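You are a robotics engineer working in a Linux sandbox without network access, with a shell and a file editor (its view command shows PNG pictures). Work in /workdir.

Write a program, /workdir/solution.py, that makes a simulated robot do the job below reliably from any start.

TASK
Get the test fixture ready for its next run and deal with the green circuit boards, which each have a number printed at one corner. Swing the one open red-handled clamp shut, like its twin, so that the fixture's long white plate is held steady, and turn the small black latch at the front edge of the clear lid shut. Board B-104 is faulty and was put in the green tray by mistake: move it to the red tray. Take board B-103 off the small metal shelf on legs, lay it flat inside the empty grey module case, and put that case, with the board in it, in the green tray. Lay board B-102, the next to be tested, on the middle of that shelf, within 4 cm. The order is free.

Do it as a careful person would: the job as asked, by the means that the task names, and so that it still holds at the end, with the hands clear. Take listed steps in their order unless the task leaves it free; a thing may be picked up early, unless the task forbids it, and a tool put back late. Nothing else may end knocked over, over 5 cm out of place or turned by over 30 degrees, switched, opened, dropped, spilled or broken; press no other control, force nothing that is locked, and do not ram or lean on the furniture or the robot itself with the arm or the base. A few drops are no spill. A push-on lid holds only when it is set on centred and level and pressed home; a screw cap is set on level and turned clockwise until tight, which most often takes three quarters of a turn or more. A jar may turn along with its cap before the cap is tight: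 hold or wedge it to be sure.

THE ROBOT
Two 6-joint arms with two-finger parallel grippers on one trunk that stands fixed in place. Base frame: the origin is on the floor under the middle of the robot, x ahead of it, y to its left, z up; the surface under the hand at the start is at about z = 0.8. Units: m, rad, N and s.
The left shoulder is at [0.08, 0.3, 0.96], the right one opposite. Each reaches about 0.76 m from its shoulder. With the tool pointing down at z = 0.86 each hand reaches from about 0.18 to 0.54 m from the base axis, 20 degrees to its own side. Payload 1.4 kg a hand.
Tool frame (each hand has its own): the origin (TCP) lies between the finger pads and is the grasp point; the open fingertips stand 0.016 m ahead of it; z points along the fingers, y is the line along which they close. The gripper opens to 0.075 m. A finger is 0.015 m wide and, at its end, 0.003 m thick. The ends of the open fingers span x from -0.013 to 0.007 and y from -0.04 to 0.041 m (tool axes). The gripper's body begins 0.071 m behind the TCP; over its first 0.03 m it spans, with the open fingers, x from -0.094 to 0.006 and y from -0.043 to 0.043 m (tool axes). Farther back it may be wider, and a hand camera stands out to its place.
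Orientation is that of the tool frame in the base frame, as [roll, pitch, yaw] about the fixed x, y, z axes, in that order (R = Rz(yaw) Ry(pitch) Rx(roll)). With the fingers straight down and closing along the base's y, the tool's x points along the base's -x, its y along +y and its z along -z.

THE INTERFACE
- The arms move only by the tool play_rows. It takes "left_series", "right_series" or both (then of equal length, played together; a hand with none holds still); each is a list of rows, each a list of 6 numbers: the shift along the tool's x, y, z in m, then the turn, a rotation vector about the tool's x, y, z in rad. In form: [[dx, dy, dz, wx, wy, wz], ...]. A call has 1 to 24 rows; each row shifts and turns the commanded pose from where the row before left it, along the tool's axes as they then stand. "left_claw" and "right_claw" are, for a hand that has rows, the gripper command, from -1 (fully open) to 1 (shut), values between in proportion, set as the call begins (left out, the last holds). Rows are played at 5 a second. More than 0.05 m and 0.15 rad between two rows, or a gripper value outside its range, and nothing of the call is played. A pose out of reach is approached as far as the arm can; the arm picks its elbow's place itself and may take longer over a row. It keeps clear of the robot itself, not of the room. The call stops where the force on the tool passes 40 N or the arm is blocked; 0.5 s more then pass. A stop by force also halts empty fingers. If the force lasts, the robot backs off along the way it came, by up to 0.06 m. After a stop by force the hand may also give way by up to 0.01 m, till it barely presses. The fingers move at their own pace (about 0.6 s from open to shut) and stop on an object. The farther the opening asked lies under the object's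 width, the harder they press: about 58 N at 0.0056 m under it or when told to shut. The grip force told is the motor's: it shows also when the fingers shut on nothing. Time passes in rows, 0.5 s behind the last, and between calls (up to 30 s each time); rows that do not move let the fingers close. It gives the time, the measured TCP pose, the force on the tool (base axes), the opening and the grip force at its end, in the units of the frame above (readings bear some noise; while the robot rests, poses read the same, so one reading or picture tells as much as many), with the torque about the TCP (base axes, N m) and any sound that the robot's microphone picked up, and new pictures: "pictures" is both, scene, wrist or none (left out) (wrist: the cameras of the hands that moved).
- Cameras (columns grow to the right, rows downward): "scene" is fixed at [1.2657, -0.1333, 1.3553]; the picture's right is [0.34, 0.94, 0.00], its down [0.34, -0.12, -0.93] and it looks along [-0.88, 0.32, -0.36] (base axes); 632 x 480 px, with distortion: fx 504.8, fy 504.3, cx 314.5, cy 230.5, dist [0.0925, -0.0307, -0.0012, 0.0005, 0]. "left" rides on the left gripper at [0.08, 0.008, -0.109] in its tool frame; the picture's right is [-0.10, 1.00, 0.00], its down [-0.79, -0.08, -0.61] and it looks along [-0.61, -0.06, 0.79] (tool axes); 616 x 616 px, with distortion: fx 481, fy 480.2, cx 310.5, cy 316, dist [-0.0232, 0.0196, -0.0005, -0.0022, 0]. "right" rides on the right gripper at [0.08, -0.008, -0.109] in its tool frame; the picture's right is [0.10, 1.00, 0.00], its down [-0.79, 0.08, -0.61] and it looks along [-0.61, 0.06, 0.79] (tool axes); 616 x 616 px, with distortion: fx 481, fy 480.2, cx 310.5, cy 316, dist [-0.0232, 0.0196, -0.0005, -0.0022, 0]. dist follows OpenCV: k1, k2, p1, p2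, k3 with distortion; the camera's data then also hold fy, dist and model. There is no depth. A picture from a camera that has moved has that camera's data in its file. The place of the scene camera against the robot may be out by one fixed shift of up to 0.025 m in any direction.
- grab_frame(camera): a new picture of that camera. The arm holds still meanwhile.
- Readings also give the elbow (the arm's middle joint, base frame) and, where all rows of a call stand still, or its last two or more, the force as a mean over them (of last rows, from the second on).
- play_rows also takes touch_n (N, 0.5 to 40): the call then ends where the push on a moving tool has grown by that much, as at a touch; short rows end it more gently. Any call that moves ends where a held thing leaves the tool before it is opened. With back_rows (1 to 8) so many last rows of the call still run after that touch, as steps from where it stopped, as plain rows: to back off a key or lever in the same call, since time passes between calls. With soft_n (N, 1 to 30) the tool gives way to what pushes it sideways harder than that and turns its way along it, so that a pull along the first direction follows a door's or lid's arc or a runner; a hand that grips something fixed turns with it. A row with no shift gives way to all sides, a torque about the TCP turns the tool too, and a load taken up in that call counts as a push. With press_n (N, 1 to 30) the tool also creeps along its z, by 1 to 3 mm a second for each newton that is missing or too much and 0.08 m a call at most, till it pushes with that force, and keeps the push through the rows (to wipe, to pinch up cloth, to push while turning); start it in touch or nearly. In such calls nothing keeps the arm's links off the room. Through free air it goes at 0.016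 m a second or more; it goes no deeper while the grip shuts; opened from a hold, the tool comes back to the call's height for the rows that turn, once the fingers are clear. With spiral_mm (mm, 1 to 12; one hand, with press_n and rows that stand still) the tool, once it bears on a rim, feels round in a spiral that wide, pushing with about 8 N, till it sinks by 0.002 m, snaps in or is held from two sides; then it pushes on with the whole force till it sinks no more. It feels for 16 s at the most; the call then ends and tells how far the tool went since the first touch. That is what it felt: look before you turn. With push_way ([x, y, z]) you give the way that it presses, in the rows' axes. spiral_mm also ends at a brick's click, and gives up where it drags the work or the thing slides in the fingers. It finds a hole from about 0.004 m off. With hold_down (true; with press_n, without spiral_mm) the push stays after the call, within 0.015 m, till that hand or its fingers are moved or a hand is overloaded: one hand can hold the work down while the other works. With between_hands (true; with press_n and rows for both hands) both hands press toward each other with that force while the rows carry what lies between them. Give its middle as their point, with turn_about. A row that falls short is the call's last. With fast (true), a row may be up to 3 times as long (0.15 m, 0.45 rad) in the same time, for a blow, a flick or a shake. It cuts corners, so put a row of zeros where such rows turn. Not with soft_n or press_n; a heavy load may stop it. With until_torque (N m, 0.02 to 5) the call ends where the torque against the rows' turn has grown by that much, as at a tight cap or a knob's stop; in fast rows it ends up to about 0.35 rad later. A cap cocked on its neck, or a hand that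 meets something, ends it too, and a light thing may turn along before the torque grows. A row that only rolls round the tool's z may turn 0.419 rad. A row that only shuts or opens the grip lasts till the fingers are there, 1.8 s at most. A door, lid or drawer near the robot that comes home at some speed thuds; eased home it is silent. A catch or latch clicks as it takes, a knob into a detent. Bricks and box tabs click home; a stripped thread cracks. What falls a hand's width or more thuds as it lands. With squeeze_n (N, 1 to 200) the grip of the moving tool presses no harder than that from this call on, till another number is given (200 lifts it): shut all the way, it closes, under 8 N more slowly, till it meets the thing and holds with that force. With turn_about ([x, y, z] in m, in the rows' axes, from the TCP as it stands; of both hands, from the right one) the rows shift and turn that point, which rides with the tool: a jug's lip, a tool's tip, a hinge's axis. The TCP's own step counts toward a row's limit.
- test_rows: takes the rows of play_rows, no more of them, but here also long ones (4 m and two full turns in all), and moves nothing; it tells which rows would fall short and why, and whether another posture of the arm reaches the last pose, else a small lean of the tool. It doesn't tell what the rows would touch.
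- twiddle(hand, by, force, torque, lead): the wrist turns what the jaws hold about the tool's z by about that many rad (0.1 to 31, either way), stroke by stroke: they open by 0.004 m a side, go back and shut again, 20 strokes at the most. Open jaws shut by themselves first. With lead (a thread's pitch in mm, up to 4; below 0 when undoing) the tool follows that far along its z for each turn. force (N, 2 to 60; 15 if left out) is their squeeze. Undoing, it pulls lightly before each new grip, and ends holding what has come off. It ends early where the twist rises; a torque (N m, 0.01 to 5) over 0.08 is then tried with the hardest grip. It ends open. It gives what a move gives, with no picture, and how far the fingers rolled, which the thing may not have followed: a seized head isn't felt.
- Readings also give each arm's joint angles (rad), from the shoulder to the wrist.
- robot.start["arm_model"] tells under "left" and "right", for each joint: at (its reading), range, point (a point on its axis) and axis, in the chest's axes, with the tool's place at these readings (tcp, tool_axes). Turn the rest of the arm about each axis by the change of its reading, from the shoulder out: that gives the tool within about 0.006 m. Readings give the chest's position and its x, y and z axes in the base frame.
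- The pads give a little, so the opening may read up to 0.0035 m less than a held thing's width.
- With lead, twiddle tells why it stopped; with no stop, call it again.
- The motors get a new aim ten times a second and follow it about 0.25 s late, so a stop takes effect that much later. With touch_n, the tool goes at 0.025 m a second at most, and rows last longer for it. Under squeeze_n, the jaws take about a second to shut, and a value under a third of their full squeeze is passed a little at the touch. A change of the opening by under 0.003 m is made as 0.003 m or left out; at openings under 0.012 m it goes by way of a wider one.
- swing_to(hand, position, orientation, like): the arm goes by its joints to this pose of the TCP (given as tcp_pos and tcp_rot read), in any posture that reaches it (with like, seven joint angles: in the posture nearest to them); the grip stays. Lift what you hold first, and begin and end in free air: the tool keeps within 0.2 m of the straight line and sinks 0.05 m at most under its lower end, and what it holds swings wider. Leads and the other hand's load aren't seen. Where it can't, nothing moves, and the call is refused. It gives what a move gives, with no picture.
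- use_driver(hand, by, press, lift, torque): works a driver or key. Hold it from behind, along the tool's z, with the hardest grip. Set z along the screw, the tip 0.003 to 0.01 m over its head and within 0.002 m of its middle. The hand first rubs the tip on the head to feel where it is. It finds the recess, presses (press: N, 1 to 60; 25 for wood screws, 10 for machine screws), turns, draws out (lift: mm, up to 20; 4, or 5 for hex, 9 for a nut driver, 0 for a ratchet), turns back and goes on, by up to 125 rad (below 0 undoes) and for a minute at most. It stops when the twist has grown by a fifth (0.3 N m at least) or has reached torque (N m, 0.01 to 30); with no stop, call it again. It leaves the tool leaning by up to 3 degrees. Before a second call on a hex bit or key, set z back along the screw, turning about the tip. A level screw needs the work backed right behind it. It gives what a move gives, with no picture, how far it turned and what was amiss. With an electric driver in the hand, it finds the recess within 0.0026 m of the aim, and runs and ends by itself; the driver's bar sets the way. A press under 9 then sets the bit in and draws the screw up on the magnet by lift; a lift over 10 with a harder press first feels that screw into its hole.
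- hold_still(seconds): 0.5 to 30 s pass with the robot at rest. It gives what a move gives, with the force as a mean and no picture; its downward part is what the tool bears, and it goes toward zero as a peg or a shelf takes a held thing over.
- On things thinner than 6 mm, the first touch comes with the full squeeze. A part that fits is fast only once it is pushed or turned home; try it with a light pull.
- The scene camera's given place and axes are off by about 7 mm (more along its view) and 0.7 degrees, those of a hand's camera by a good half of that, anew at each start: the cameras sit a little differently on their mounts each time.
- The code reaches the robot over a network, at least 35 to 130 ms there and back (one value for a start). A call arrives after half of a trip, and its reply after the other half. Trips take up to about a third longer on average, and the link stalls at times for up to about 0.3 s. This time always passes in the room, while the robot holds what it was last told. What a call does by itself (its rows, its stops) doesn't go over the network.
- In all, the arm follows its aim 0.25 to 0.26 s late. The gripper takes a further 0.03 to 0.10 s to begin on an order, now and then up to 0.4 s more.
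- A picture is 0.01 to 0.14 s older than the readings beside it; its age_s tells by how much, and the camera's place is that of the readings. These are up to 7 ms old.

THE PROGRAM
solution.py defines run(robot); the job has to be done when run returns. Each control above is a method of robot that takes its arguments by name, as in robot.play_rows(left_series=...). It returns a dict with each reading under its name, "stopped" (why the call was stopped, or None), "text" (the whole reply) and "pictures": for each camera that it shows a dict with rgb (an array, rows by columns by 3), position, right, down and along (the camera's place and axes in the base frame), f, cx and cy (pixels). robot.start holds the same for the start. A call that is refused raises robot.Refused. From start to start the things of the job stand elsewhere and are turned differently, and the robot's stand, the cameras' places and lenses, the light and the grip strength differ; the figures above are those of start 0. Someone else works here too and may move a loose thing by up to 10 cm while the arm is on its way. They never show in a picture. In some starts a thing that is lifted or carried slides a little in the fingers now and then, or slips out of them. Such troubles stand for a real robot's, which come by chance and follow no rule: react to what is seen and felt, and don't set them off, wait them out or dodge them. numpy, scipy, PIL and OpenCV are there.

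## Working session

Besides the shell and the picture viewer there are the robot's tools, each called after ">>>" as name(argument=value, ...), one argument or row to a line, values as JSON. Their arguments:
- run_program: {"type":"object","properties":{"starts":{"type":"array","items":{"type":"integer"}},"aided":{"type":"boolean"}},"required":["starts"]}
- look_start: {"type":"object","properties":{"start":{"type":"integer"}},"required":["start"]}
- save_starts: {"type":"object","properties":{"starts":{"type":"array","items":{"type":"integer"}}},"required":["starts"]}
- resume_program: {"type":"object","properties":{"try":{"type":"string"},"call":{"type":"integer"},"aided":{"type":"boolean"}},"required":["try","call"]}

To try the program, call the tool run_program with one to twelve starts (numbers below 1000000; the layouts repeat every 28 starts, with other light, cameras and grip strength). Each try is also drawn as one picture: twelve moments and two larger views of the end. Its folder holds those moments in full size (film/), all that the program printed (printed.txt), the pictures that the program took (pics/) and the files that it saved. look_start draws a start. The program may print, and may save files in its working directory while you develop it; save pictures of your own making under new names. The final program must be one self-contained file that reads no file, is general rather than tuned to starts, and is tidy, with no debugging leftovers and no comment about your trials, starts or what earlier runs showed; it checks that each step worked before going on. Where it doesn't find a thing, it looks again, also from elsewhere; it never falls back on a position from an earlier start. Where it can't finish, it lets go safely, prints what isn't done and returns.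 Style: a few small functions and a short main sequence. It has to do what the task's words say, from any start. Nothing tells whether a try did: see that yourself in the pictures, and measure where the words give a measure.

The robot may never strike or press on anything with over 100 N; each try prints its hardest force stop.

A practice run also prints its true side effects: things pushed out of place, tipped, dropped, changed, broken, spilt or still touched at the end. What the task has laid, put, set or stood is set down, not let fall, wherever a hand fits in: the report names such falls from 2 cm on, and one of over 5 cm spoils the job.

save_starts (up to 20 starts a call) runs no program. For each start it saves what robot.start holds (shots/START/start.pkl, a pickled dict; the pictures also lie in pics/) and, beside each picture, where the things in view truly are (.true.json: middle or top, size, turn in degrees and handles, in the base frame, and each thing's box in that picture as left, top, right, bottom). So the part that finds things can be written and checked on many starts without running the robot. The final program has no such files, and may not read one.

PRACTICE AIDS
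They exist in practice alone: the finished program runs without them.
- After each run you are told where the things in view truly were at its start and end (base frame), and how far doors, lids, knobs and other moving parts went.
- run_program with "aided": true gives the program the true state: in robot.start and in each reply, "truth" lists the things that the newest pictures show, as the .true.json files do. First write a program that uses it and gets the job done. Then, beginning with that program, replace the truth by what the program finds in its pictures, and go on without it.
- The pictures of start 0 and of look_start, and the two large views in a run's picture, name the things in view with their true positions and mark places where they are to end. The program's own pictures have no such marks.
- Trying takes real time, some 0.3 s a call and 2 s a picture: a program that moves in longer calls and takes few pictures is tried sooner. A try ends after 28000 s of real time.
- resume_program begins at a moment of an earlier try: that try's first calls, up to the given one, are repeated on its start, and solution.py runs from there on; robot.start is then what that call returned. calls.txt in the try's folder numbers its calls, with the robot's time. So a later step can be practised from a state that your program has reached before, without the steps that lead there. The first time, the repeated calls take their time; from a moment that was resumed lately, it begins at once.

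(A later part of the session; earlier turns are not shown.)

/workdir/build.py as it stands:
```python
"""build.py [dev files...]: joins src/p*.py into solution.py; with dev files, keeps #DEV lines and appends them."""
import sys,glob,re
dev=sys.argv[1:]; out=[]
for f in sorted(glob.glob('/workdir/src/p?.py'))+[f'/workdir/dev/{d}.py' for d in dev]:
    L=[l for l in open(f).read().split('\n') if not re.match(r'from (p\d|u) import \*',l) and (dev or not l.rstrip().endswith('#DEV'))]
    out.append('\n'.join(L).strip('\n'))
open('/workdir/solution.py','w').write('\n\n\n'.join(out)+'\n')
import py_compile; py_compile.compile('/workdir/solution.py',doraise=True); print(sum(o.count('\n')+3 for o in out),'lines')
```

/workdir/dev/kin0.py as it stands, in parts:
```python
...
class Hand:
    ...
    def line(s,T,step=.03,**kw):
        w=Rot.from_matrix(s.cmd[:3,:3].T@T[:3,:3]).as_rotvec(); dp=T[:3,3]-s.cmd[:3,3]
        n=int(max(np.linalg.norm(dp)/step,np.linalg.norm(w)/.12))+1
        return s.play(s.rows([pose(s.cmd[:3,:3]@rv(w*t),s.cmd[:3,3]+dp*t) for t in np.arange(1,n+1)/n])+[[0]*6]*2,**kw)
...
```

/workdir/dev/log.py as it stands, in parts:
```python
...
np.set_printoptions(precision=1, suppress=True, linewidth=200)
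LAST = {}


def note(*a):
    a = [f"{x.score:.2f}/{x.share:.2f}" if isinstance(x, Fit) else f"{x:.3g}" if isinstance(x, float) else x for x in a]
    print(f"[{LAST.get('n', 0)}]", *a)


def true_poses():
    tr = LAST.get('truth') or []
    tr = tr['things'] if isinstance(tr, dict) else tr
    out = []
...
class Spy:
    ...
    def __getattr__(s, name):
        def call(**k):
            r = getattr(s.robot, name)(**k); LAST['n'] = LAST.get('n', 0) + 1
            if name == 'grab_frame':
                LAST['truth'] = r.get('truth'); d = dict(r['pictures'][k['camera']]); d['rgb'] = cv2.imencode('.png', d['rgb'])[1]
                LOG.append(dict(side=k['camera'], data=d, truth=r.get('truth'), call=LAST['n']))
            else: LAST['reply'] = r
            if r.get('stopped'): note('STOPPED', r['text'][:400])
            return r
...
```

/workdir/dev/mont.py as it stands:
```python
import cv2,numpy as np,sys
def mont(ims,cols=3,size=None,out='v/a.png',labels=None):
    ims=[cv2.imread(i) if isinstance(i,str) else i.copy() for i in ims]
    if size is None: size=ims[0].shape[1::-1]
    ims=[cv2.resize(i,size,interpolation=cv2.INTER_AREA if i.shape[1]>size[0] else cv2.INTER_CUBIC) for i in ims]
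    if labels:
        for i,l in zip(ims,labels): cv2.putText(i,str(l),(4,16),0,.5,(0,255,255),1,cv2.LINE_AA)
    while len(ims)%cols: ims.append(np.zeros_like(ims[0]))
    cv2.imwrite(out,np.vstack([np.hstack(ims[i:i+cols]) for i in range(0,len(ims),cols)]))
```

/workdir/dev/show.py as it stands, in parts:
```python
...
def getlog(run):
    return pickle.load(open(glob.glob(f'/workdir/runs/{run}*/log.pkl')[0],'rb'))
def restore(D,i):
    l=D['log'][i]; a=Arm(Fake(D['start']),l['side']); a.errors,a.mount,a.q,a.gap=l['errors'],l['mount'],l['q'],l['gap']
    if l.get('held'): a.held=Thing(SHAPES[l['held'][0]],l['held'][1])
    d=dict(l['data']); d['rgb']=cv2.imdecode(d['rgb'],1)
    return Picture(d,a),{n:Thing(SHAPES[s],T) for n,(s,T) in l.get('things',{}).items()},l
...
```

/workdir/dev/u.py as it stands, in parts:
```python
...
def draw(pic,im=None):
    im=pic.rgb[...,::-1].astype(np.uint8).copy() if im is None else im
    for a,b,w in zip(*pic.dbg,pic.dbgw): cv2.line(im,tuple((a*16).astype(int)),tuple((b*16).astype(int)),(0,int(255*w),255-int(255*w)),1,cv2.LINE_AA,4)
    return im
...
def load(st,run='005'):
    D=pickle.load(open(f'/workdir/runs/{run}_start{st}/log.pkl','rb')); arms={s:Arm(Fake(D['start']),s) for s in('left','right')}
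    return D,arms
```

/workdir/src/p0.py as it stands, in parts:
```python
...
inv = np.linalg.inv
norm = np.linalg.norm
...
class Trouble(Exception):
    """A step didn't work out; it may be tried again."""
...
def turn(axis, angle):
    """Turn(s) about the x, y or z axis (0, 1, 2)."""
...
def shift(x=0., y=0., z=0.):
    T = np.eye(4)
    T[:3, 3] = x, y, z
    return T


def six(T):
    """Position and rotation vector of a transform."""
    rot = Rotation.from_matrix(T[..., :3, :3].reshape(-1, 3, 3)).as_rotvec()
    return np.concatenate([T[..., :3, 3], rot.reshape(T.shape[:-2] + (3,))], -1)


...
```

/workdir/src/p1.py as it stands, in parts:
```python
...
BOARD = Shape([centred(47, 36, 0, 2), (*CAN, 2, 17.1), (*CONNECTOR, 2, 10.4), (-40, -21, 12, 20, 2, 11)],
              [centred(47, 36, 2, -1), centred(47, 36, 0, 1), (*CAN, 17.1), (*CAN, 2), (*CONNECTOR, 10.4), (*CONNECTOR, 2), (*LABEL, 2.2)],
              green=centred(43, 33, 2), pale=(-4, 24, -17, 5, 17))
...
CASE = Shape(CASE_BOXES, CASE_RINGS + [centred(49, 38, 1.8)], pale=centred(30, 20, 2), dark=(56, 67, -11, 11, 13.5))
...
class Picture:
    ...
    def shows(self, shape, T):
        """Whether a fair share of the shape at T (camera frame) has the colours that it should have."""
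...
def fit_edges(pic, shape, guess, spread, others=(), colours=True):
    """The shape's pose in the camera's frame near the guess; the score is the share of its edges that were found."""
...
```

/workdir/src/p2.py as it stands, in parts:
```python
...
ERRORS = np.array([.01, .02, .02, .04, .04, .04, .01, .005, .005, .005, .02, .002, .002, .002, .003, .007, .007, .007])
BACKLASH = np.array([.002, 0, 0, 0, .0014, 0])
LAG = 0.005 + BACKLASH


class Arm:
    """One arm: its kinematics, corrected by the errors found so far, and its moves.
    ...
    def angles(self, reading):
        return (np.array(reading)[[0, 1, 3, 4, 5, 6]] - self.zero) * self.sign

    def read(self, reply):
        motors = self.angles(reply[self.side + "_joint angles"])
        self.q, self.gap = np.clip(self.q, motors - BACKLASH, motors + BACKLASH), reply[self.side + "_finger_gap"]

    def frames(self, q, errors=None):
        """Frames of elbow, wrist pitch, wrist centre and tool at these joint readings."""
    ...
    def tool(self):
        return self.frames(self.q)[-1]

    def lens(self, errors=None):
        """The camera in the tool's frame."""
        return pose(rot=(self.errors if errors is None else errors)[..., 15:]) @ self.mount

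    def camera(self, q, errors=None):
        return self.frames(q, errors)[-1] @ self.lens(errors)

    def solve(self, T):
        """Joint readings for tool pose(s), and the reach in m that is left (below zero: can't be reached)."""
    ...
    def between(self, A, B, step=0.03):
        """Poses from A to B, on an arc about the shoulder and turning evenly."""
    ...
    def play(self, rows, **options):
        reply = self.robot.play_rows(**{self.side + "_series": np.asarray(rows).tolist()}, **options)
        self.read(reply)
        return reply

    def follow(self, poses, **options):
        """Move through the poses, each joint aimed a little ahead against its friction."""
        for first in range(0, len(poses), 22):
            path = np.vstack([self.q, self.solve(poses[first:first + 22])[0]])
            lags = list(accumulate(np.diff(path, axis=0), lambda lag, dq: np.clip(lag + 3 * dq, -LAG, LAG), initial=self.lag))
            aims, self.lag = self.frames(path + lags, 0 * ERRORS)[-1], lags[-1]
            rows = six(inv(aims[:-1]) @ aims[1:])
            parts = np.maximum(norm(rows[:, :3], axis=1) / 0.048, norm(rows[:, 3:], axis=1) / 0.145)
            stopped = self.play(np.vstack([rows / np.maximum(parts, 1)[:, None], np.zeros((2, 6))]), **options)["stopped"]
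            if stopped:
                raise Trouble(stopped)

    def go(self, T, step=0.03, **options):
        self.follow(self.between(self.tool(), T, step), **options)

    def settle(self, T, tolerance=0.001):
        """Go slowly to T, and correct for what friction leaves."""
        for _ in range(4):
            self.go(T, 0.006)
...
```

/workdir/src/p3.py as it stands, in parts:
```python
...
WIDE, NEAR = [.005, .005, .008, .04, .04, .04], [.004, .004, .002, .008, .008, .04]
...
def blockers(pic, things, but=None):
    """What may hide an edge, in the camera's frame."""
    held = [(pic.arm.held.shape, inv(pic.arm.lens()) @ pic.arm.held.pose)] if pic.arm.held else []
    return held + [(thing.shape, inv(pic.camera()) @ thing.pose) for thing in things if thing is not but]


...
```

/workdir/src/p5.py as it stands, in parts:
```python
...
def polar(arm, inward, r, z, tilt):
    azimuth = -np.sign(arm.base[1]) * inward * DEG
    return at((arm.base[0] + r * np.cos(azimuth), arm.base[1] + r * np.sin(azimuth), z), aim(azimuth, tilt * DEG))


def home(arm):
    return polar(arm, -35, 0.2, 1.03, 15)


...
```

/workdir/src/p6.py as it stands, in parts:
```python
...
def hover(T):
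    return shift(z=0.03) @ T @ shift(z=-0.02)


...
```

View /workdir/v/a.png

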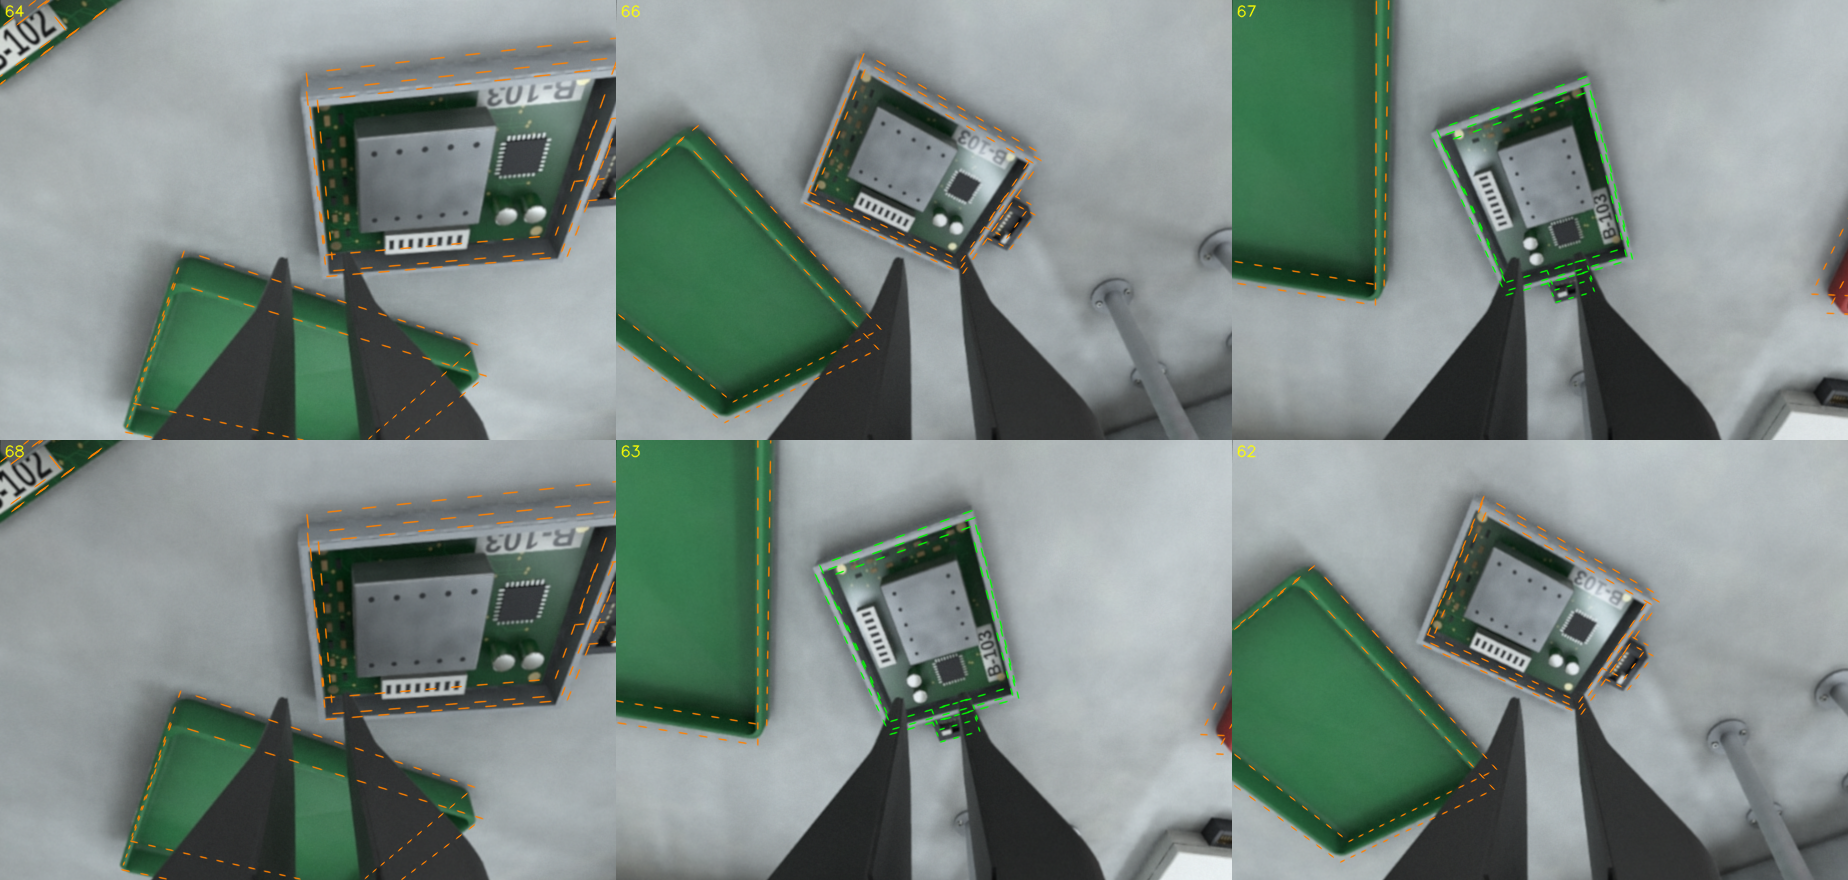

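```bash
cd /workdir; sed -n '76,135p' runs/007_start4/printed.txt | cut -c1-170 | grep -v "look#.*| $"
```

```text
[124] look#42 l case | HELD tilt 0.3 [ -0.9 -12.3  -2.2]-1.3 tilt2
[125] settle [0.8 0.8 0.3] [-0.2  0.1 -0. ]
[126] settle [ 0.2  0.9 -1.3] [ 0.   0.2 -0.2]
[127] settle [-0.3 -0.4 -0.7] [ 0.2 -0.2  0.2]
[128] settle [-1.7  0.4 -0.8] [ 0.3  0.3 -0.3]
[129] held 0.72/0.32 [ 2.4 -1.6 -3.8]
[129] look#43 l case | HELD tilt 2.4 [-2.5 -8.8  0.7]-0.2 tilt2
[130] settle [2.6 0.4 3.2] [-0.7 -0.2  0.2]
[131] settle [ 1.  -0.2  0.1] [-0.3 -0.1 -0.1]
[132] settle [-1.4  0.4 -0.7] [0.4 0.1 0.2]
[133] settle [ 0.8 -0.5 -0.2] [ 0.2  0.  -0.1]
[134] held 0.65/0.31 [ 0.3  0.1 -0.4]
[134] look#44 l case | case 0.42/0.34[-3.4 -5.4  4.1]0.5 | HELD tilt 0.4 [-3.3 -8.8  1. ]-0.4 tilt1
[135] settle [-0.6 -0.8  0.1] [-0.2 -0.1 -0. ]
[136] settle [-1.8 -0.2 -0.4] [0.5 0.2 0.2]
[137] settle [ 1.6  1.  -0.2] [-0.3 -0.1 -0.4]
[138] settle [ 0.2  0.5 -0.3] [0.1 0.  0. ]
[139] settle [ 0.6 -2.2  2.4] [-0.2 -0.2  0.4]
[140] settle [ 0.9 -0.1 -0.2] [-0.3 -0.1 -0. ]
[141] held 0.46/0.31 [-10.1   1.1   6.5]
[141] look#45 l case | HELD tilt 2.3 [ -1.2 -20.4  -1. ]-0.5 tilt1
[144] look#46 l B-103 | case 0.41/0.62[-2.9 -8.2  1.2]-0.5
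[146] look#47 l B-103 | case 0.80/0.63[-4.2 -7.4  1.4]-0.2 | B-103 0.48/0.50[-3.5 -6.9  1.9]-0.4
True
[148] look#48 l green tray | green tray 0.55/0.46[ -3.3 -10.    0. ]-0.6
[150] look#49 l case | case 0.74/0.78[-4.8 -7.7  1.4]-0.3
[150] PLAN case left 0.0032 10 False [np.float64(1.8825238466805985)]
[153] look#50 l case | case 0.55/0.53[-3.5 -8.2  0.2]-0.3 | B-102 0.76/0.47[-4.3 -6.8  1.4]0.1
[154] settle [-0.2  1.5  2.3] [-0.3 -0.3  0.4]
[155] settle [-1.  -0.9 -0.6] [-0.1 -0.2 -0.3]
[156] settle [-0.2 -0.2  1.4] [0.2 0.2 0.3]
[157] gripped 2 3.2
[159] held 0.63/0.31 [-1.2  2.   2.2]
[159] look#51 l None | B-102 0.74/0.47[-4.1 -6.9  1.3]0.1 | HELD tilt 2.2 [-2.8 -8.4 -2.6]-0.5 tilt1
[161] held 0.72/0.30 [ 0.3 -0.  -0.5]
[161] look#52 l green tray | HELD tilt 0.3 [-5.6 -7.5 -1.6]-0.7 tilt2
case: the green tray is no longer where it was
[162] held 0.73/0.30 [ 0.   0.  -0.1]
[162] look#53 l None | HELD tilt 0.3 [-5.6 -7.4 -1.5]-0.7 tilt2
[164] held 0.69/0.30 [-0.3  0.1  0.4]
[164] look#54 l None | HELD tilt 0.1 [-2.6 -8.1 -1.4]-0.7 tilt1
[165] settle [ 0.5 -1.1  5.3] [-0.3 -0.5 -0.2]
[166] settle [-0.4 -0.5 -0.3] [-0.  -0.1  0.2]
[167] settle [-0.6  0.9 -0.2] [0.2 0.3 0.1]
[168] held 0.61/0.28 [ 2.5  0.2 -3.9]
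[168] look#55 l None | HELD tilt 2.0 [-3.7 -5.1  1.3]-0.2 tilt1
[173] look#57 l green tray | green tray 0.53/0.40[ -1.7 -10.1   0. ]-0.5
[177] look#59 l case | case 0.73/0.51[-0.9 -5.1 -0.9]-0.5
[177] PLAN case left 0.0032 10 False [np.float64(1.877336255301237)]
case: it is no longer where it was
[181] look#61 l green tray | green tray 0.55/0.42[ -2. -10.   0.]-0.6
[185] look#63 l case | case 0.72/0.52[-4.3 -6.6  1. ]-0.1
[185] PLAN case left 0.0032 10 False [np.float64(1.8822801140096928)]
case: it is no longer where it was
[189] look#65 l green tray | green tray 0.55/0.42[ -2.3 -10.2   0. ]-0.6
```

```bash
cd /workdir; sed -n '108,113p' runs/007_start4/calls.txt | cut -c1-600; ls -la runs/007_start4 | head -20; du -sh runs; df -h /workdir | tail -1
```

```text
108 172.2 s grab_frame
109 174.8 s play_rows
110 176.0 s play_rows
111 177.2 s play_rows
112 178.4 s play_rows
113 179.9 s play_rows
total 45588
drwxr-xr-x  4 agent agent     4096 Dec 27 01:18 .
drwxr-xr-x 16 agent agent     4096 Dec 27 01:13 ..
-rw-r--r--  1 agent agent     5328 Jan  1  1970 calls.txt
drwxr-xr-x  2 agent agent     4096 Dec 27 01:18 film
-rw-r--r--  1 agent agent  1477120 Jan  1  1970 film.png
-rw-r--r--  1 agent agent 45112415 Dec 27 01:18 log.pkl
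drwxr-xr-x  2 agent agent     4096 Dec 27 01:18 pics
-rw-r--r--  1 agent agent     9454 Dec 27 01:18 printed.txt
-rw-r--r--  1 agent agent    53032 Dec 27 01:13 solution.py
802M	runs
/dev/vda        252G  2.5G   79G   3% /
```

```bash
cd /workdir; cat > dev/e4.py <<'EOF'
import pickle
def run(robot):
    arms=[Arm(robot,s) for s in('left','right')]; log=[]; rng=np.random.default_rng(1)
    cmd={a:a.tool() for a in arms}
    def send(goals,tag,zeros=2,n=None):
        n=n or max(len(a.between(cmd[a],goals[a])) for a in arms)+2; kw={}
        for a in arms:
            q0,q1=a.solve(cmd[a])[0],a.solve(goals[a])[0]
            P=np.concatenate([cmd[a][None],a.frames(q0+(q1-q0)*np.arange(1,n+1)[:,None]/n)[-1]])
            kw[a.side+'_series']=np.vstack([six(inv(P[:-1])@P[1:]),np.zeros((zeros,6))]).tolist(); cmd[a]=goals[a]
        r=robot.play_rows(**kw)
        if r['stopped']: print(r['stopped'])
        log.append(dict(tag=tag,cmd=[a.solve(cmd[a])[0] for a in arms],q=[a.angles(r[a.side+'_joint angles']) for a in arms],F=[r[a.side+'_wrist_force'] for a in arms],t=r['time']))
    send({a:shift(z=.1)@cmd[a] for a in arms},'up')
    for k,v in enumerate([(0,.2,1.0,10),(10,.36,.95,10),(10,.5,1.08,45),(0,.6,1.12,75)]):
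        G={a:polar(a,*v) for a in arms}; send(G,f'go{k}'); Q={a:a.solve(G[a])[0] for a in arms}
        for d in np.cumsum([.03]+[-.004]*10+[.004]*10+[-.03,.03,-.015,.015]):
            send({a:a.frames(Q[a]+d*np.array([1,-1,-1,1,1,1]))[-1] for a in arms},f's{k}',n=1)
        send(cmd.copy(),f'w{k}',zeros=15,n=1)
    pickle.dump(log,open('ctl.pkl','wb'))
EOF
python3 - <<'EOF'
p='/workdir/dev/log.py'; s=open(p).read()
s=s.replace('''    print(f"[{LAST.get('n', 0)}]", *a)''','''    print(f"[{LAST.get('n', 0)}]", *a, file=NOTES, flush=True)''').replace("LAST = {}\n","LAST = {}\nNOTES = open('notes.txt', 'w')\n_print = print\n\n\ndef print(*a, **k):\n    _print(*a, **k)\n    if 'file' not in k: _print('>>>', *a, file=NOTES)\n\n\n")
s=s.replace("cv2.imencode('.png', d['rgb'])[1]","cv2.imencode('.png', d['rgb'][:480])[1]")
open(p,'w').write(s)
EOF
python3 build.py e4
```

```text
975 lines
```

>>> run_program(
  starts=[4,7],
  aided=true,
)

```text
start 4: the program ran to its end; ended at 146 s after 109 calls; force stops 0; side effects: none; picture: runs/008_start4/film.png
truly, at the start (base frame, m): console-side clamp lever middle [0.78, 0.391, 0.932], turned to 58.0 degrees (shut 0.0, open 58.0); lid latch middle [0.677, -0.066, 0.936], turned to 90.0 degrees (shut 0.0, open 90.0); circuit board middle [0.4, -0.03, 0.813], turned 90.0 degrees; red tray top [0.339, 0.386, 0.803], turned -81.0 degrees; circuit board middle [0.619, 0.189, 0.97], turned -99.0 degrees; grey module case middle [0.404, 0.174, 0.807], turned -89.0 degrees; green tray top [0.4, -0.03, 0.803], turned 90.0 degrees; circuit board middle [0.242, 0.151, 0.809], turned 51.0 degrees; pick-off shelf top [0.59, 0.226, 0.961], turned 90.0 degrees; reject tray middle [0.339, 0.386, 0.811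], turned -81.0 degrees; grey case cover middle [0.55, -0.285, 0.806], turned 94.0 degrees; electronics module middle [0.562, 0.385, 0.81], turned 93.0 degrees; module cover middle [0.57, 0.385, 0.818], turned 93.0 degrees; programming plug middle [0.5, 0.495, 0.847], turned 90.0 degrees; programming lead middle [0.622, 0.423, 0.813]; flash button middle [0.502, 0.548, 0.835], slid to -0.0 (shut 0.0, open 0.004)
truly, at the end (base frame, m): console-side clamp lever middle [0.78, 0.391, 0.932], turned to 58.0 degrees (shut 0.0, open 58.0); lid latch middle [0.677, -0.066, 0.936], turned to 90.0 degrees (shut 0.0, open 90.0); circuit board middle [0.4, -0.03, 0.813], turned 90.0 degrees; red tray top [0.339, 0.386, 0.803], turned -81.0 degrees; circuit board middle [0.619, 0.189, 0.97], turned -99.0 degrees; grey module case middle [0.404, 0.174, 0.807], turned -89.0 degrees; green tray top [0.4, -0.03, 0.803], turned 90.0 degrees; circuit board middle [0.242, 0.151, 0.809], turned 51.0 degrees; pick-off shelf top [0.59, 0.226, 0.961], turned 90.0 degrees; console-side clamp arm middle [0.78, 0.355, 0.953], turned to 88.0 degrees (shut 0.0, open 90.0); tray-side clamp lever middle [0.81, -0.215, 0.955], turned to -0.0 degrees (shut 0.0, open 58.0); module cover middle [0.57, 0.385, 0.818], turned 93.0 degrees; programming lead middle [0.622, 0.423, 0.813]; grey case cover middle [0.55, -0.285, 0.806], turned 94.0 degrees; electronics module middle [0.562, 0.385, 0.81], turned 93.0 degrees; acrylic fixture lid middle [0.801, 0.069, 0.931], turned to -0.0 degrees (shut 0.0, open 72.0)
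truly, parts that move: console-side clamp lever turns from 0 (shut) to 58 (open) degrees: 58 at the start, 58 to 58 on the way, 58 at the end; lid latch turns from 0 (shut) to 90 (open) degrees: 90 at the start, 90 to 90 on the way, 90 at the end; flash button slides from 0 (shut) to 4 (open) mm: -0 at the start, -0 to -0 on the way, -0 at the end; tray-side clamp lever turns from 0 (shut) to 58 (open) degrees: -0 at the start, -0 to -0 on the way, -0 at the end; console-side clamp arm turns from 0 (shut) to 90 (open) degrees: 88 at the start, 88 to 88 on the way, 88 at the end; sprung pressure fingers slides from 0 (shut) to 3 (open) mm: 1.4 at the start, 1.4 to 1.4 on the way, 1.4 at the end; acrylic fixture lid turns from 0 (shut) to 72 (open) degrees: -0 at the start, -0 to -0 on the way, -0 at the end

start 7: the program ran to its end; ended at 148 s after 109 calls; force stops 0; side effects: none; picture: runs/008_start7/film.png
truly, at the start (base frame, m): console-side clamp lever middle [0.78, 0.191, 0.932], turned to 58.0 degrees (shut 0.0, open 58.0); lid latch middle [0.677, -0.266, 0.936], turned to 90.0 degrees (shut 0.0, open 90.0); circuit board middle [0.4, -0.23, 0.813], turned 90.0 degrees; circuit board middle [0.61, -0.002, 0.97], turned -17.0 degrees; grey module case middle [0.426, -0.023, 0.807], turned -32.0 degrees; green tray top [0.4, -0.23, 0.803], turned 90.0 degrees; circuit board middle [0.264, -0.046, 0.809], turned -78.0 degrees; pick-off shelf top [0.59, 0.026, 0.961], turned 90.0 degrees; pass tray middle [0.4, -0.23, 0.811], turned 90.0 degrees; programming plug middle [0.5, 0.295, 0.847], turned 90.0 degrees; flash button middle [0.502, 0.348, 0.835], slid to -0.0 (shut 0.0, open 0.004); reject tray middle [0.319, 0.207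, 0.811], turned -173.0 degrees; emergency stop button middle [0.51, 0.435, 0.886], slid to 0.0 (shut 0.0, open 0.008); electronics module middle [0.562, 0.185, 0.81], turned 93.0 degrees; module cover middle [0.57, 0.185, 0.818], turned 93.0 degrees; reset button middle [0.505, 0.525, 0.867], slid to -0.0 (shut 0.0, open 0.004)
truly, at the end (base frame, m): console-side clamp lever middle [0.78, 0.191, 0.932], turned to 58.0 degrees (shut 0.0, open 58.0); lid latch middle [0.677, -0.266, 0.936], turned to 90.0 degrees (shut 0.0, open 90.0); circuit board middle [0.4, -0.23, 0.813], turned 90.0 degrees; circuit board middle [0.61, -0.002, 0.97], turned -17.0 degrees; grey module case middle [0.426, -0.023, 0.807], turned -32.0 degrees; green tray top [0.4, -0.23, 0.803], turned 90.0 degrees; circuit board middle [0.264, -0.046, 0.809], turned -78.0 degrees; pick-off shelf top [0.59, 0.026, 0.961], turned 90.0 degrees; tray-side clamp lever middle [0.81, -0.415, 0.955], turned to -0.0 degrees (shut 0.0, open 58.0); console-side clamp arm middle [0.78, 0.155, 0.953], turned to 88.0 degrees (shut 0.0, open 90.0); air valve lever middle [0.82, 0.384, 0.933], turned to 0.0 degrees (shut 0.0, open 90.0); tray-side clamp arm middle [0.81, -0.394, 0.915], turned to 0.0 degrees (shut 0.0, open 90.0); air regulator knob middle [0.84, 0.336, 0.928], turned to 225.0 degrees (shut 0.0, open 270.0); acrylic fixture lid middle [0.801, -0.131, 0.931], turned to -0.0 degrees (shut 0.0, open 72.0); sprung pressure fingers middle [0.791, -0.133, 0.919], slid to 0.0014 (shut 0.0, open 0.003); white nest plate middle [0.792, -0.138, 0.9], turned 90.0 degrees
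truly, parts that move: console-side clamp lever turns from 0 (shut) to 58 (open) degrees: 58 at the start, 58 to 58 on the way, 58 at the end; lid latch turns from 0 (shut) to 90 (open) degrees: 90 at the start, 90 to 90 on the way, 90 at the end; flash button slides from 0 (shut) to 4 (open) mm: -0 at the start, -0 to -0 on the way, -0 at the end; emergency stop button slides from 0 (shut) to 8 (open) mm: 0 at the start, 0 to 0 on the way, 0 at the end; reset button slides from 0 (shut) to 4 (open) mm: -0 at the start, -0 to -0 on the way, -0 at the end; console-side clamp arm turns from 0 (shut) to 90 (open) degrees: 88 at the start, 88 to 88 on the way, 88 at the end; sprung pressure fingers slides from 0 (shut) to 3 (open) mm: 1.4 at the start, 1.4 to 1.4 on the way, 1.4 at the end; tray-side clamp lever turns from 0 (shut) to 58 (open) degrees: -0 at the start, -0 to -0 on the way, -0 at the end
```

```bash
cd /workdir; cat > dev/t25.py <<'EOF'
from u import *
im=np.full((4*250,6*300,3),255,np.uint8)
for st,cols in((4,((0,0,255),(0,140,255))),(7,((255,0,0),(0,150,0)))):
    L=pickle.load(open(f'runs/008_start{st}/ctl.pkl','rb'))
    for k in range(4):
        S=[l for l in L if l['tag'] in(f's{k}',f'w{k}')]
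        for a in range(2):
            c=np.array([l['cmd'][a] for l in S]); q=np.array([l['q'][a] for l in S]); sg=np.array([1,-1,-1,1,1,1])
            for j in range(6):
                d=(c-q)[:,j]*1000*sg[j]; P=np.c_[j*300+10+np.arange(len(d))*11,k*250+125-d*4]
                cv2.polylines(im,[P.astype(np.int32)],False,cols[a],1,cv2.LINE_AA)
                for y in(-20,-10,0,10,20): cv2.line(im,(j*300+5,k*250+125-y*4),(j*300+295,k*250+125-y*4),(200,200,200) if y else (0,0,0),1)
cv2.imwrite('v/a.png',im)
EOF
./py dev/t25.py
```

```text
(no output)
```

View /workdir/v/a.png

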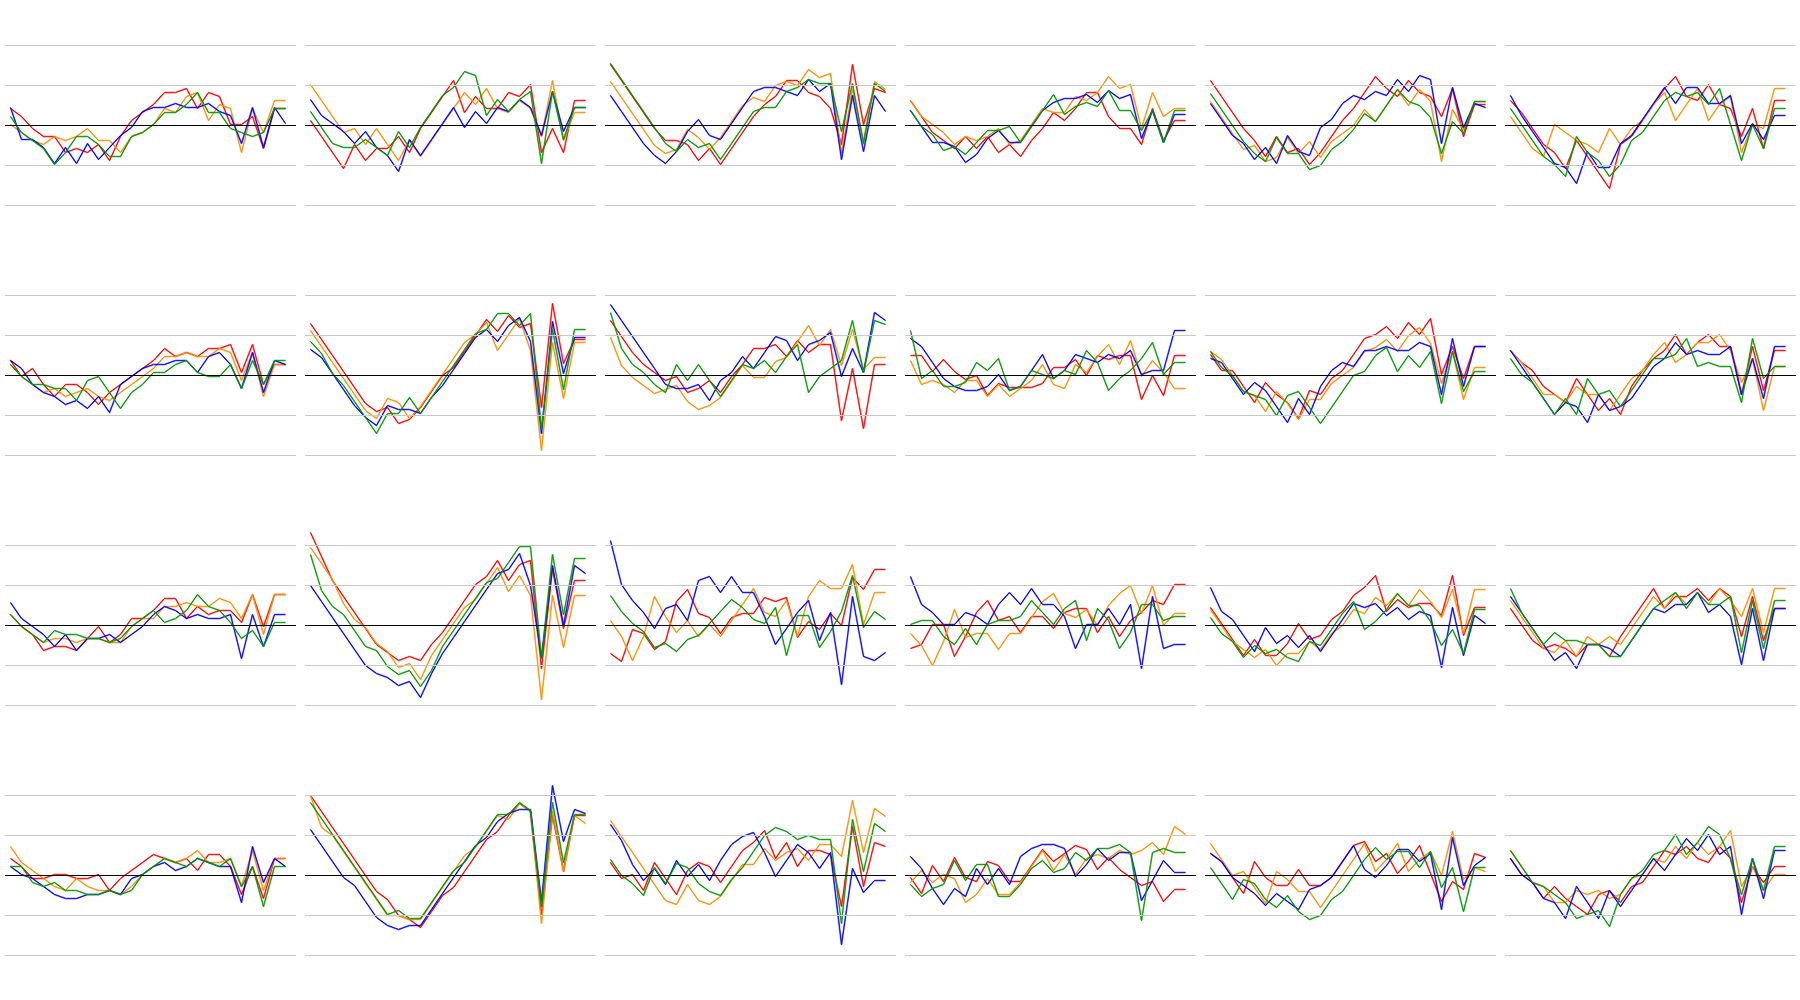

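```bash
cd /workdir; python3 - <<'EOF'
p='/workdir/src/p2.py'; s=open(p).read()
s=s.replace("LAG = 0.005 + BACKLASH\n","FRICTION, FRICTION_PER_M = np.array([.0035, .002, .006, .003, .005, .005]), np.array([0, .02, 0, 0, 0, 0])\n")
a=s.index('    def follow('); b=s.index('    def go(')
s=s[:a]+'''    def follow(self, poses, **options):
        """Move through the poses, each joint aimed ahead by as much as its friction holds it back."""
        def ahead(lag, dq):
            return np.where(abs(dq) > DEADS, np.sign(dq) * np.maximum(band, lag * np.sign(dq)), lag)

        for first in range(0, len(poses), 22):
            path = np.vstack([self.q, self.solve(poses[first:first + 22])[0]])
            band = BACKLASH + GAIN * (FRICTION + FRICTION_PER_M * norm(poses[first:first + 22][-1, :2, 3] - self.base[:2]))
            steps = np.diff(path, axis=0)
            aims = path + list(accumulate(np.where(len(steps) > 1, 3 * steps, steps), ahead, initial=self.lag))
            rows = six(inv(self.frames(aims[:-1], 0 * ERRORS)[-1]) @ self.frames(aims[1:], 0 * ERRORS)[-1])
            parts = np.maximum(norm(rows[:, :3], axis=1) / 0.049, norm(rows[:, 3:], axis=1) / 0.149)
            stopped = self.play(np.vstack([rows / np.maximum(parts, 1)[:, None], np.zeros((2, 6))]), **options)["stopped"]
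            self.lag = np.clip(aims[-1] - self.q, -band - 0.005, band + 0.005) * (not stopped)
            if stopped:
                raise Trouble(stopped)

'''+s[b:]
s=s.replace("BACKLASH = ","DEADS, GAIN = 0.0015, 1\nBACKLASH = ")
open(p,'w').write(s)
EOF
cat > dev/e5.py <<'EOF'
import pickle
def note(*a): pass
def run(robot):
    global DEADS, GAIN
    arms=[Arm(robot,s) for s in('left','right')]; log=[]; rng=np.random.default_rng(1)
    for a in arms: a.go(shift(z=.12)@a.tool())
    for a in arms:
      for k in range(18):
        DEADS,GAIN=[(.0015,1),(.0015,.6),(.003,1)][k%3]
        while 1:
            r=rng.uniform(.25,.45); T=polar(a,rng.uniform(-10,20),r,.96,rng.uniform(0,30))@turn(2,rng.uniform(-1,1))
            if a.solve(T)[1]>.02 and T[0,3]<.45 and a.solve(hover(T))[1]>.02: break
        a.go(hover(T)); E=[]
        for G,n in((shift(z=.018)@T,5),(shift(z=.012)@T,1),(T,2)):
            for i in range(n): a.go(G,.006); E.append(np.r_[(a.tool()-G)[:3,3],six(inv(G)@a.tool())[3:],a.q-a.solve(G)[0]])
        log.append((k%3,r,np.array(E)))
      a.go(home(a))
    pickle.dump(log,open('ctl.pkl','wb'))
EOF
cat > dev/t26.py <<'EOF'
from u import *
L=sum((pickle.load(open(f,'rb')) for f in glob.glob(f'runs/{sys.argv[1]}*/ctl.pkl')),[])
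for v in sorted({l[0] for l in L}):
    E=np.array([l[2] for l in L if l[0]==v])*1000
    print('variant',v,len(E)); print(' xy rms',np.sqrt((E[...,:2]**2).sum(-1).mean(0))); print(' z  rms',np.sqrt((E[...,2]**2).mean(0)),'mean',E[...,2].mean(0)); print(' joint rms first',np.sqrt((E[:,0,6:]**2).mean(0)),'5th',np.sqrt((E[:,4,6:]**2).mean(0)))
    print(' best-of-5 xy',np.percentile(norm(E[:,:5,:2],axis=-1).min(1),(50,90)),' step drift',np.percentile(norm(E[:,5,:2]-E[:,4,:2],axis=-1),(50,90)))
EOF
python3 build.py e5
```

```text
979 lines
```

>>> run_program(
  starts=[3],
  aided=true,
)

```text
start 3: the program ran to its end; ended at 502 s after 328 calls; force stops 0; side effects: none; picture: runs/009_start3/film.png
truly, at the start (base frame, m): console-side clamp lever middle [0.78, -0.009, 0.932], turned to 58.0 degrees (shut 0.0, open 58.0); lid latch middle [0.677, -0.466, 0.936], turned to 90.0 degrees (shut 0.0, open 90.0); circuit board middle [0.4, -0.43, 0.813], turned 90.0 degrees; circuit board middle [0.621, -0.197, 0.97], turned 179.0 degrees; grey module case middle [0.425, -0.211, 0.807], turned -28.0 degrees; green tray top [0.4, -0.43, 0.803], turned 90.0 degrees; circuit board middle [0.265, -0.228, 0.809], turned -57.0 degrees; pick-off shelf top [0.59, -0.174, 0.961], turned 90.0 degrees; reset button middle [0.505, 0.325, 0.867], slid to -0.0 (shut 0.0, open 0.004); start button middle [0.505, 0.365, 0.867], slid to -0.0 (shut 0.0, open 0.004); emergency stop button middle [0.51, 0.235, 0.886], slid to 0.0 (shut 0.0, open 0.008); module cover middle [0.32, 0.4, 0.818], turned 90.0 degrees; pass tray middle [0.4, -0.43, 0.811], turned 90.0 degrees; electronics module middle [0.312, 0.4, 0.81], turned 90.0 degrees; tester mode dial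 middle [0.575, 0.3, 0.869], turned to 0.0 degrees (shut 0.0, open 60.0); flash button middle [0.502, 0.148, 0.835], slid to -0.0 (shut 0.0, open 0.004)
truly, at the end (base frame, m): console-side clamp lever middle [0.78, -0.009, 0.932], turned to 58.0 degrees (shut 0.0, open 58.0); lid latch middle [0.677, -0.466, 0.936], turned to 90.0 degrees (shut 0.0, open 90.0); circuit board middle [0.4, -0.43, 0.813], turned 90.0 degrees; circuit board middle [0.621, -0.197, 0.97], turned 179.0 degrees; grey module case middle [0.425, -0.211, 0.807], turned -28.0 degrees; green tray top [0.4, -0.43, 0.803], turned 90.0 degrees; circuit board middle [0.265, -0.228, 0.809], turned -57.0 degrees; pick-off shelf top [0.59, -0.174, 0.961], turned 90.0 degrees; module cover middle [0.32, 0.4, 0.818], turned 90.0 degrees; electronics module middle [0.312, 0.4, 0.81], turned 90.0 degrees; module cover middle [0.32, 0.55, 0.818], turned 90.0 degrees; electronics module middle [0.312, 0.55, 0.81], turned 90.0 degrees; pass tray middle [0.4, -0.43, 0.811], turned 90.0 degrees; start button middle [0.505, 0.365, 0.867], slid to -0.0 (shut 0.0, open 0.004); reset button middle [0.505, 0.325, 0.867], slid to -0.0 (shut 0.0, open 0.004); press ram middle [0.555, 0.525, 0.944], slid to -0.0 (shut 0.0, open 0.06)
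truly, parts that move: console-side clamp lever turns from 0 (shut) to 58 (open) degrees: 58 at the start, 58 to 58 on the way, 58 at the end; lid latch turns from 0 (shut) to 90 (open) degrees: 90 at the start, 90 to 90 on the way, 90 at the end; reset button slides from 0 (shut) to 4 (open) mm: -0 at the start, -0 to -0 on the way, -0 at the end; start button slides from 0 (shut) to 4 (open) mm: -0 at the start, -0 to -0 on the way, -0 at the end; emergency stop button slides from 0 (shut) to 8 (open) mm: 0 at the start, 0 to 0 on the way, 0 at the end; tester mode dial turns from 0 (shut) to 60 (open) degrees: 0 at the start, 0 to 0 on the way, 0 at the end; flash button slides from 0 (shut) to 4 (open) mm: -0 at the start, -0 to -0 on the way, -0 at the end; press ram slides from 0 (shut) to 60 (open) mm: -0 at the start, -0 to -0 on the way, -0 at the end
```

```bash
cd /workdir; ./py dev/t26.py 009
```

```text
variant 0 12
 xy rms [1.11 1.05 1.1  0.71 1.06 0.82 1.11 0.72]
 z  rms [1.01 2.01 1.17 0.9  1.34 0.88 1.01 1.57] mean [-0.34 -1.6  -0.5   0.33  0.04 -0.14 -0.25 -1.36]
 joint rms first [2.17 3.65 3.31 4.15 2.66 4.51] 5th [2.79 3.59 2.32 3.   2.93 2.04]
 best-of-5 xy [0.4  0.85]  step drift [1.12 1.96]
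variant 1 12
 xy rms [1.1  0.82 0.74 0.57 0.66 0.98 0.94 0.72]
 z  rms [2.16 1.55 1.42 0.92 0.63 1.59 1.38 1.65] mean [ 1.94 -1.31 -1.23 -0.56 -0.36  1.05 -0.16 -1.41]
 joint rms first [2.11 4.21 5.9  4.7  2.08 3.1 ] 5th [1.2  1.56 2.62 2.16 1.54 2.55]
 best-of-5 xy [0.27 0.4 ]  step drift [0.82 1.89]
variant 2 12
 xy rms [1.05 0.86 1.   0.88 0.81 0.86 0.84 0.83]
 z  rms [0.93 1.79 1.22 0.88 0.99 1.26 1.36 1.62] mean [-0.6  -1.66 -0.43  0.24  0.41 -0.28 -0.87 -1.24]
 joint rms first [3.14 4.47 3.71 3.59 2.95 3.41] 5th [1.78 2.81 1.64 1.95 1.27 1.82]
 best-of-5 xy [0.3  0.68]  step drift [0.74 2.32]
```

```bash
cd /workdir; python3 - <<'EOF'
p='/workdir/src/p2.py'; s=open(p).read()
s=s.replace("DEADS, GAIN = 0.0015, 1\n","").replace("abs(dq) > DEADS","abs(dq) > 0.002 / len(path) * 2")
s=s.replace("band = BACKLASH + GAIN * (FRICTION + FRICTION_PER_M * norm(poses[first:first + 22][-1, :2, 3] - self.base[:2]))","friction = FRICTION + FRICTION_PER_M * norm(poses[first:first + 22][-1, :2, 3] - self.base[:2])\n            band = BACKLASH + friction * (1 if len(path) > 2 else 0.65)")
s=s.replace("            steps = np.diff(path, axis=0)\n","").replace("accumulate(np.where(len(steps) > 1, 3 * steps, steps), ahead","accumulate(np.diff(path, axis=0), ahead")
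s=s.replace("0.002 / len(path) * 2","0.004 / len(path)").replace("-band - 0.005, band + 0.005","-friction - 0.007, friction + 0.007")
open(p,'w').write(s)
EOF
cat > dev/t27.py <<'EOF'
from show import *
D=getlog('007_start4'); ims=[]
for i in (32,41,43,45):
    pic,things,l=restore(D,i); f=fit_edges(pic,BOARD,inv(pic.arm.lens())@pic.arm.held.pose,[.0005]*3+[.005]*3,colours=False); im=draw(pic)
    g=fit_edges(pic,CASE,inv(pic.camera())@things['case'].pose,NEAR,blockers(pic,[]),colours=False); print(f.score,g.score,g.share,g.pose is not None and pic.shows(CASE,g.pose))
    if g.pose is not None: draw(pic,im)
    ims.append(im[:360,20:580])
mont(ims,2,size=(933,600))
EOF
./py dev/t27.py
```

```text
0.6325946149255834 0.6217086072720931 0.5069444444444444 False
0.7591560690449752 0.40319485217273393 0.3055555555555556 True
0.7177188270810034 0.5223147616238666 0.3333333333333333 False
0.4612193321887278 0.4327091874048599 0.4236111111111111 False
```

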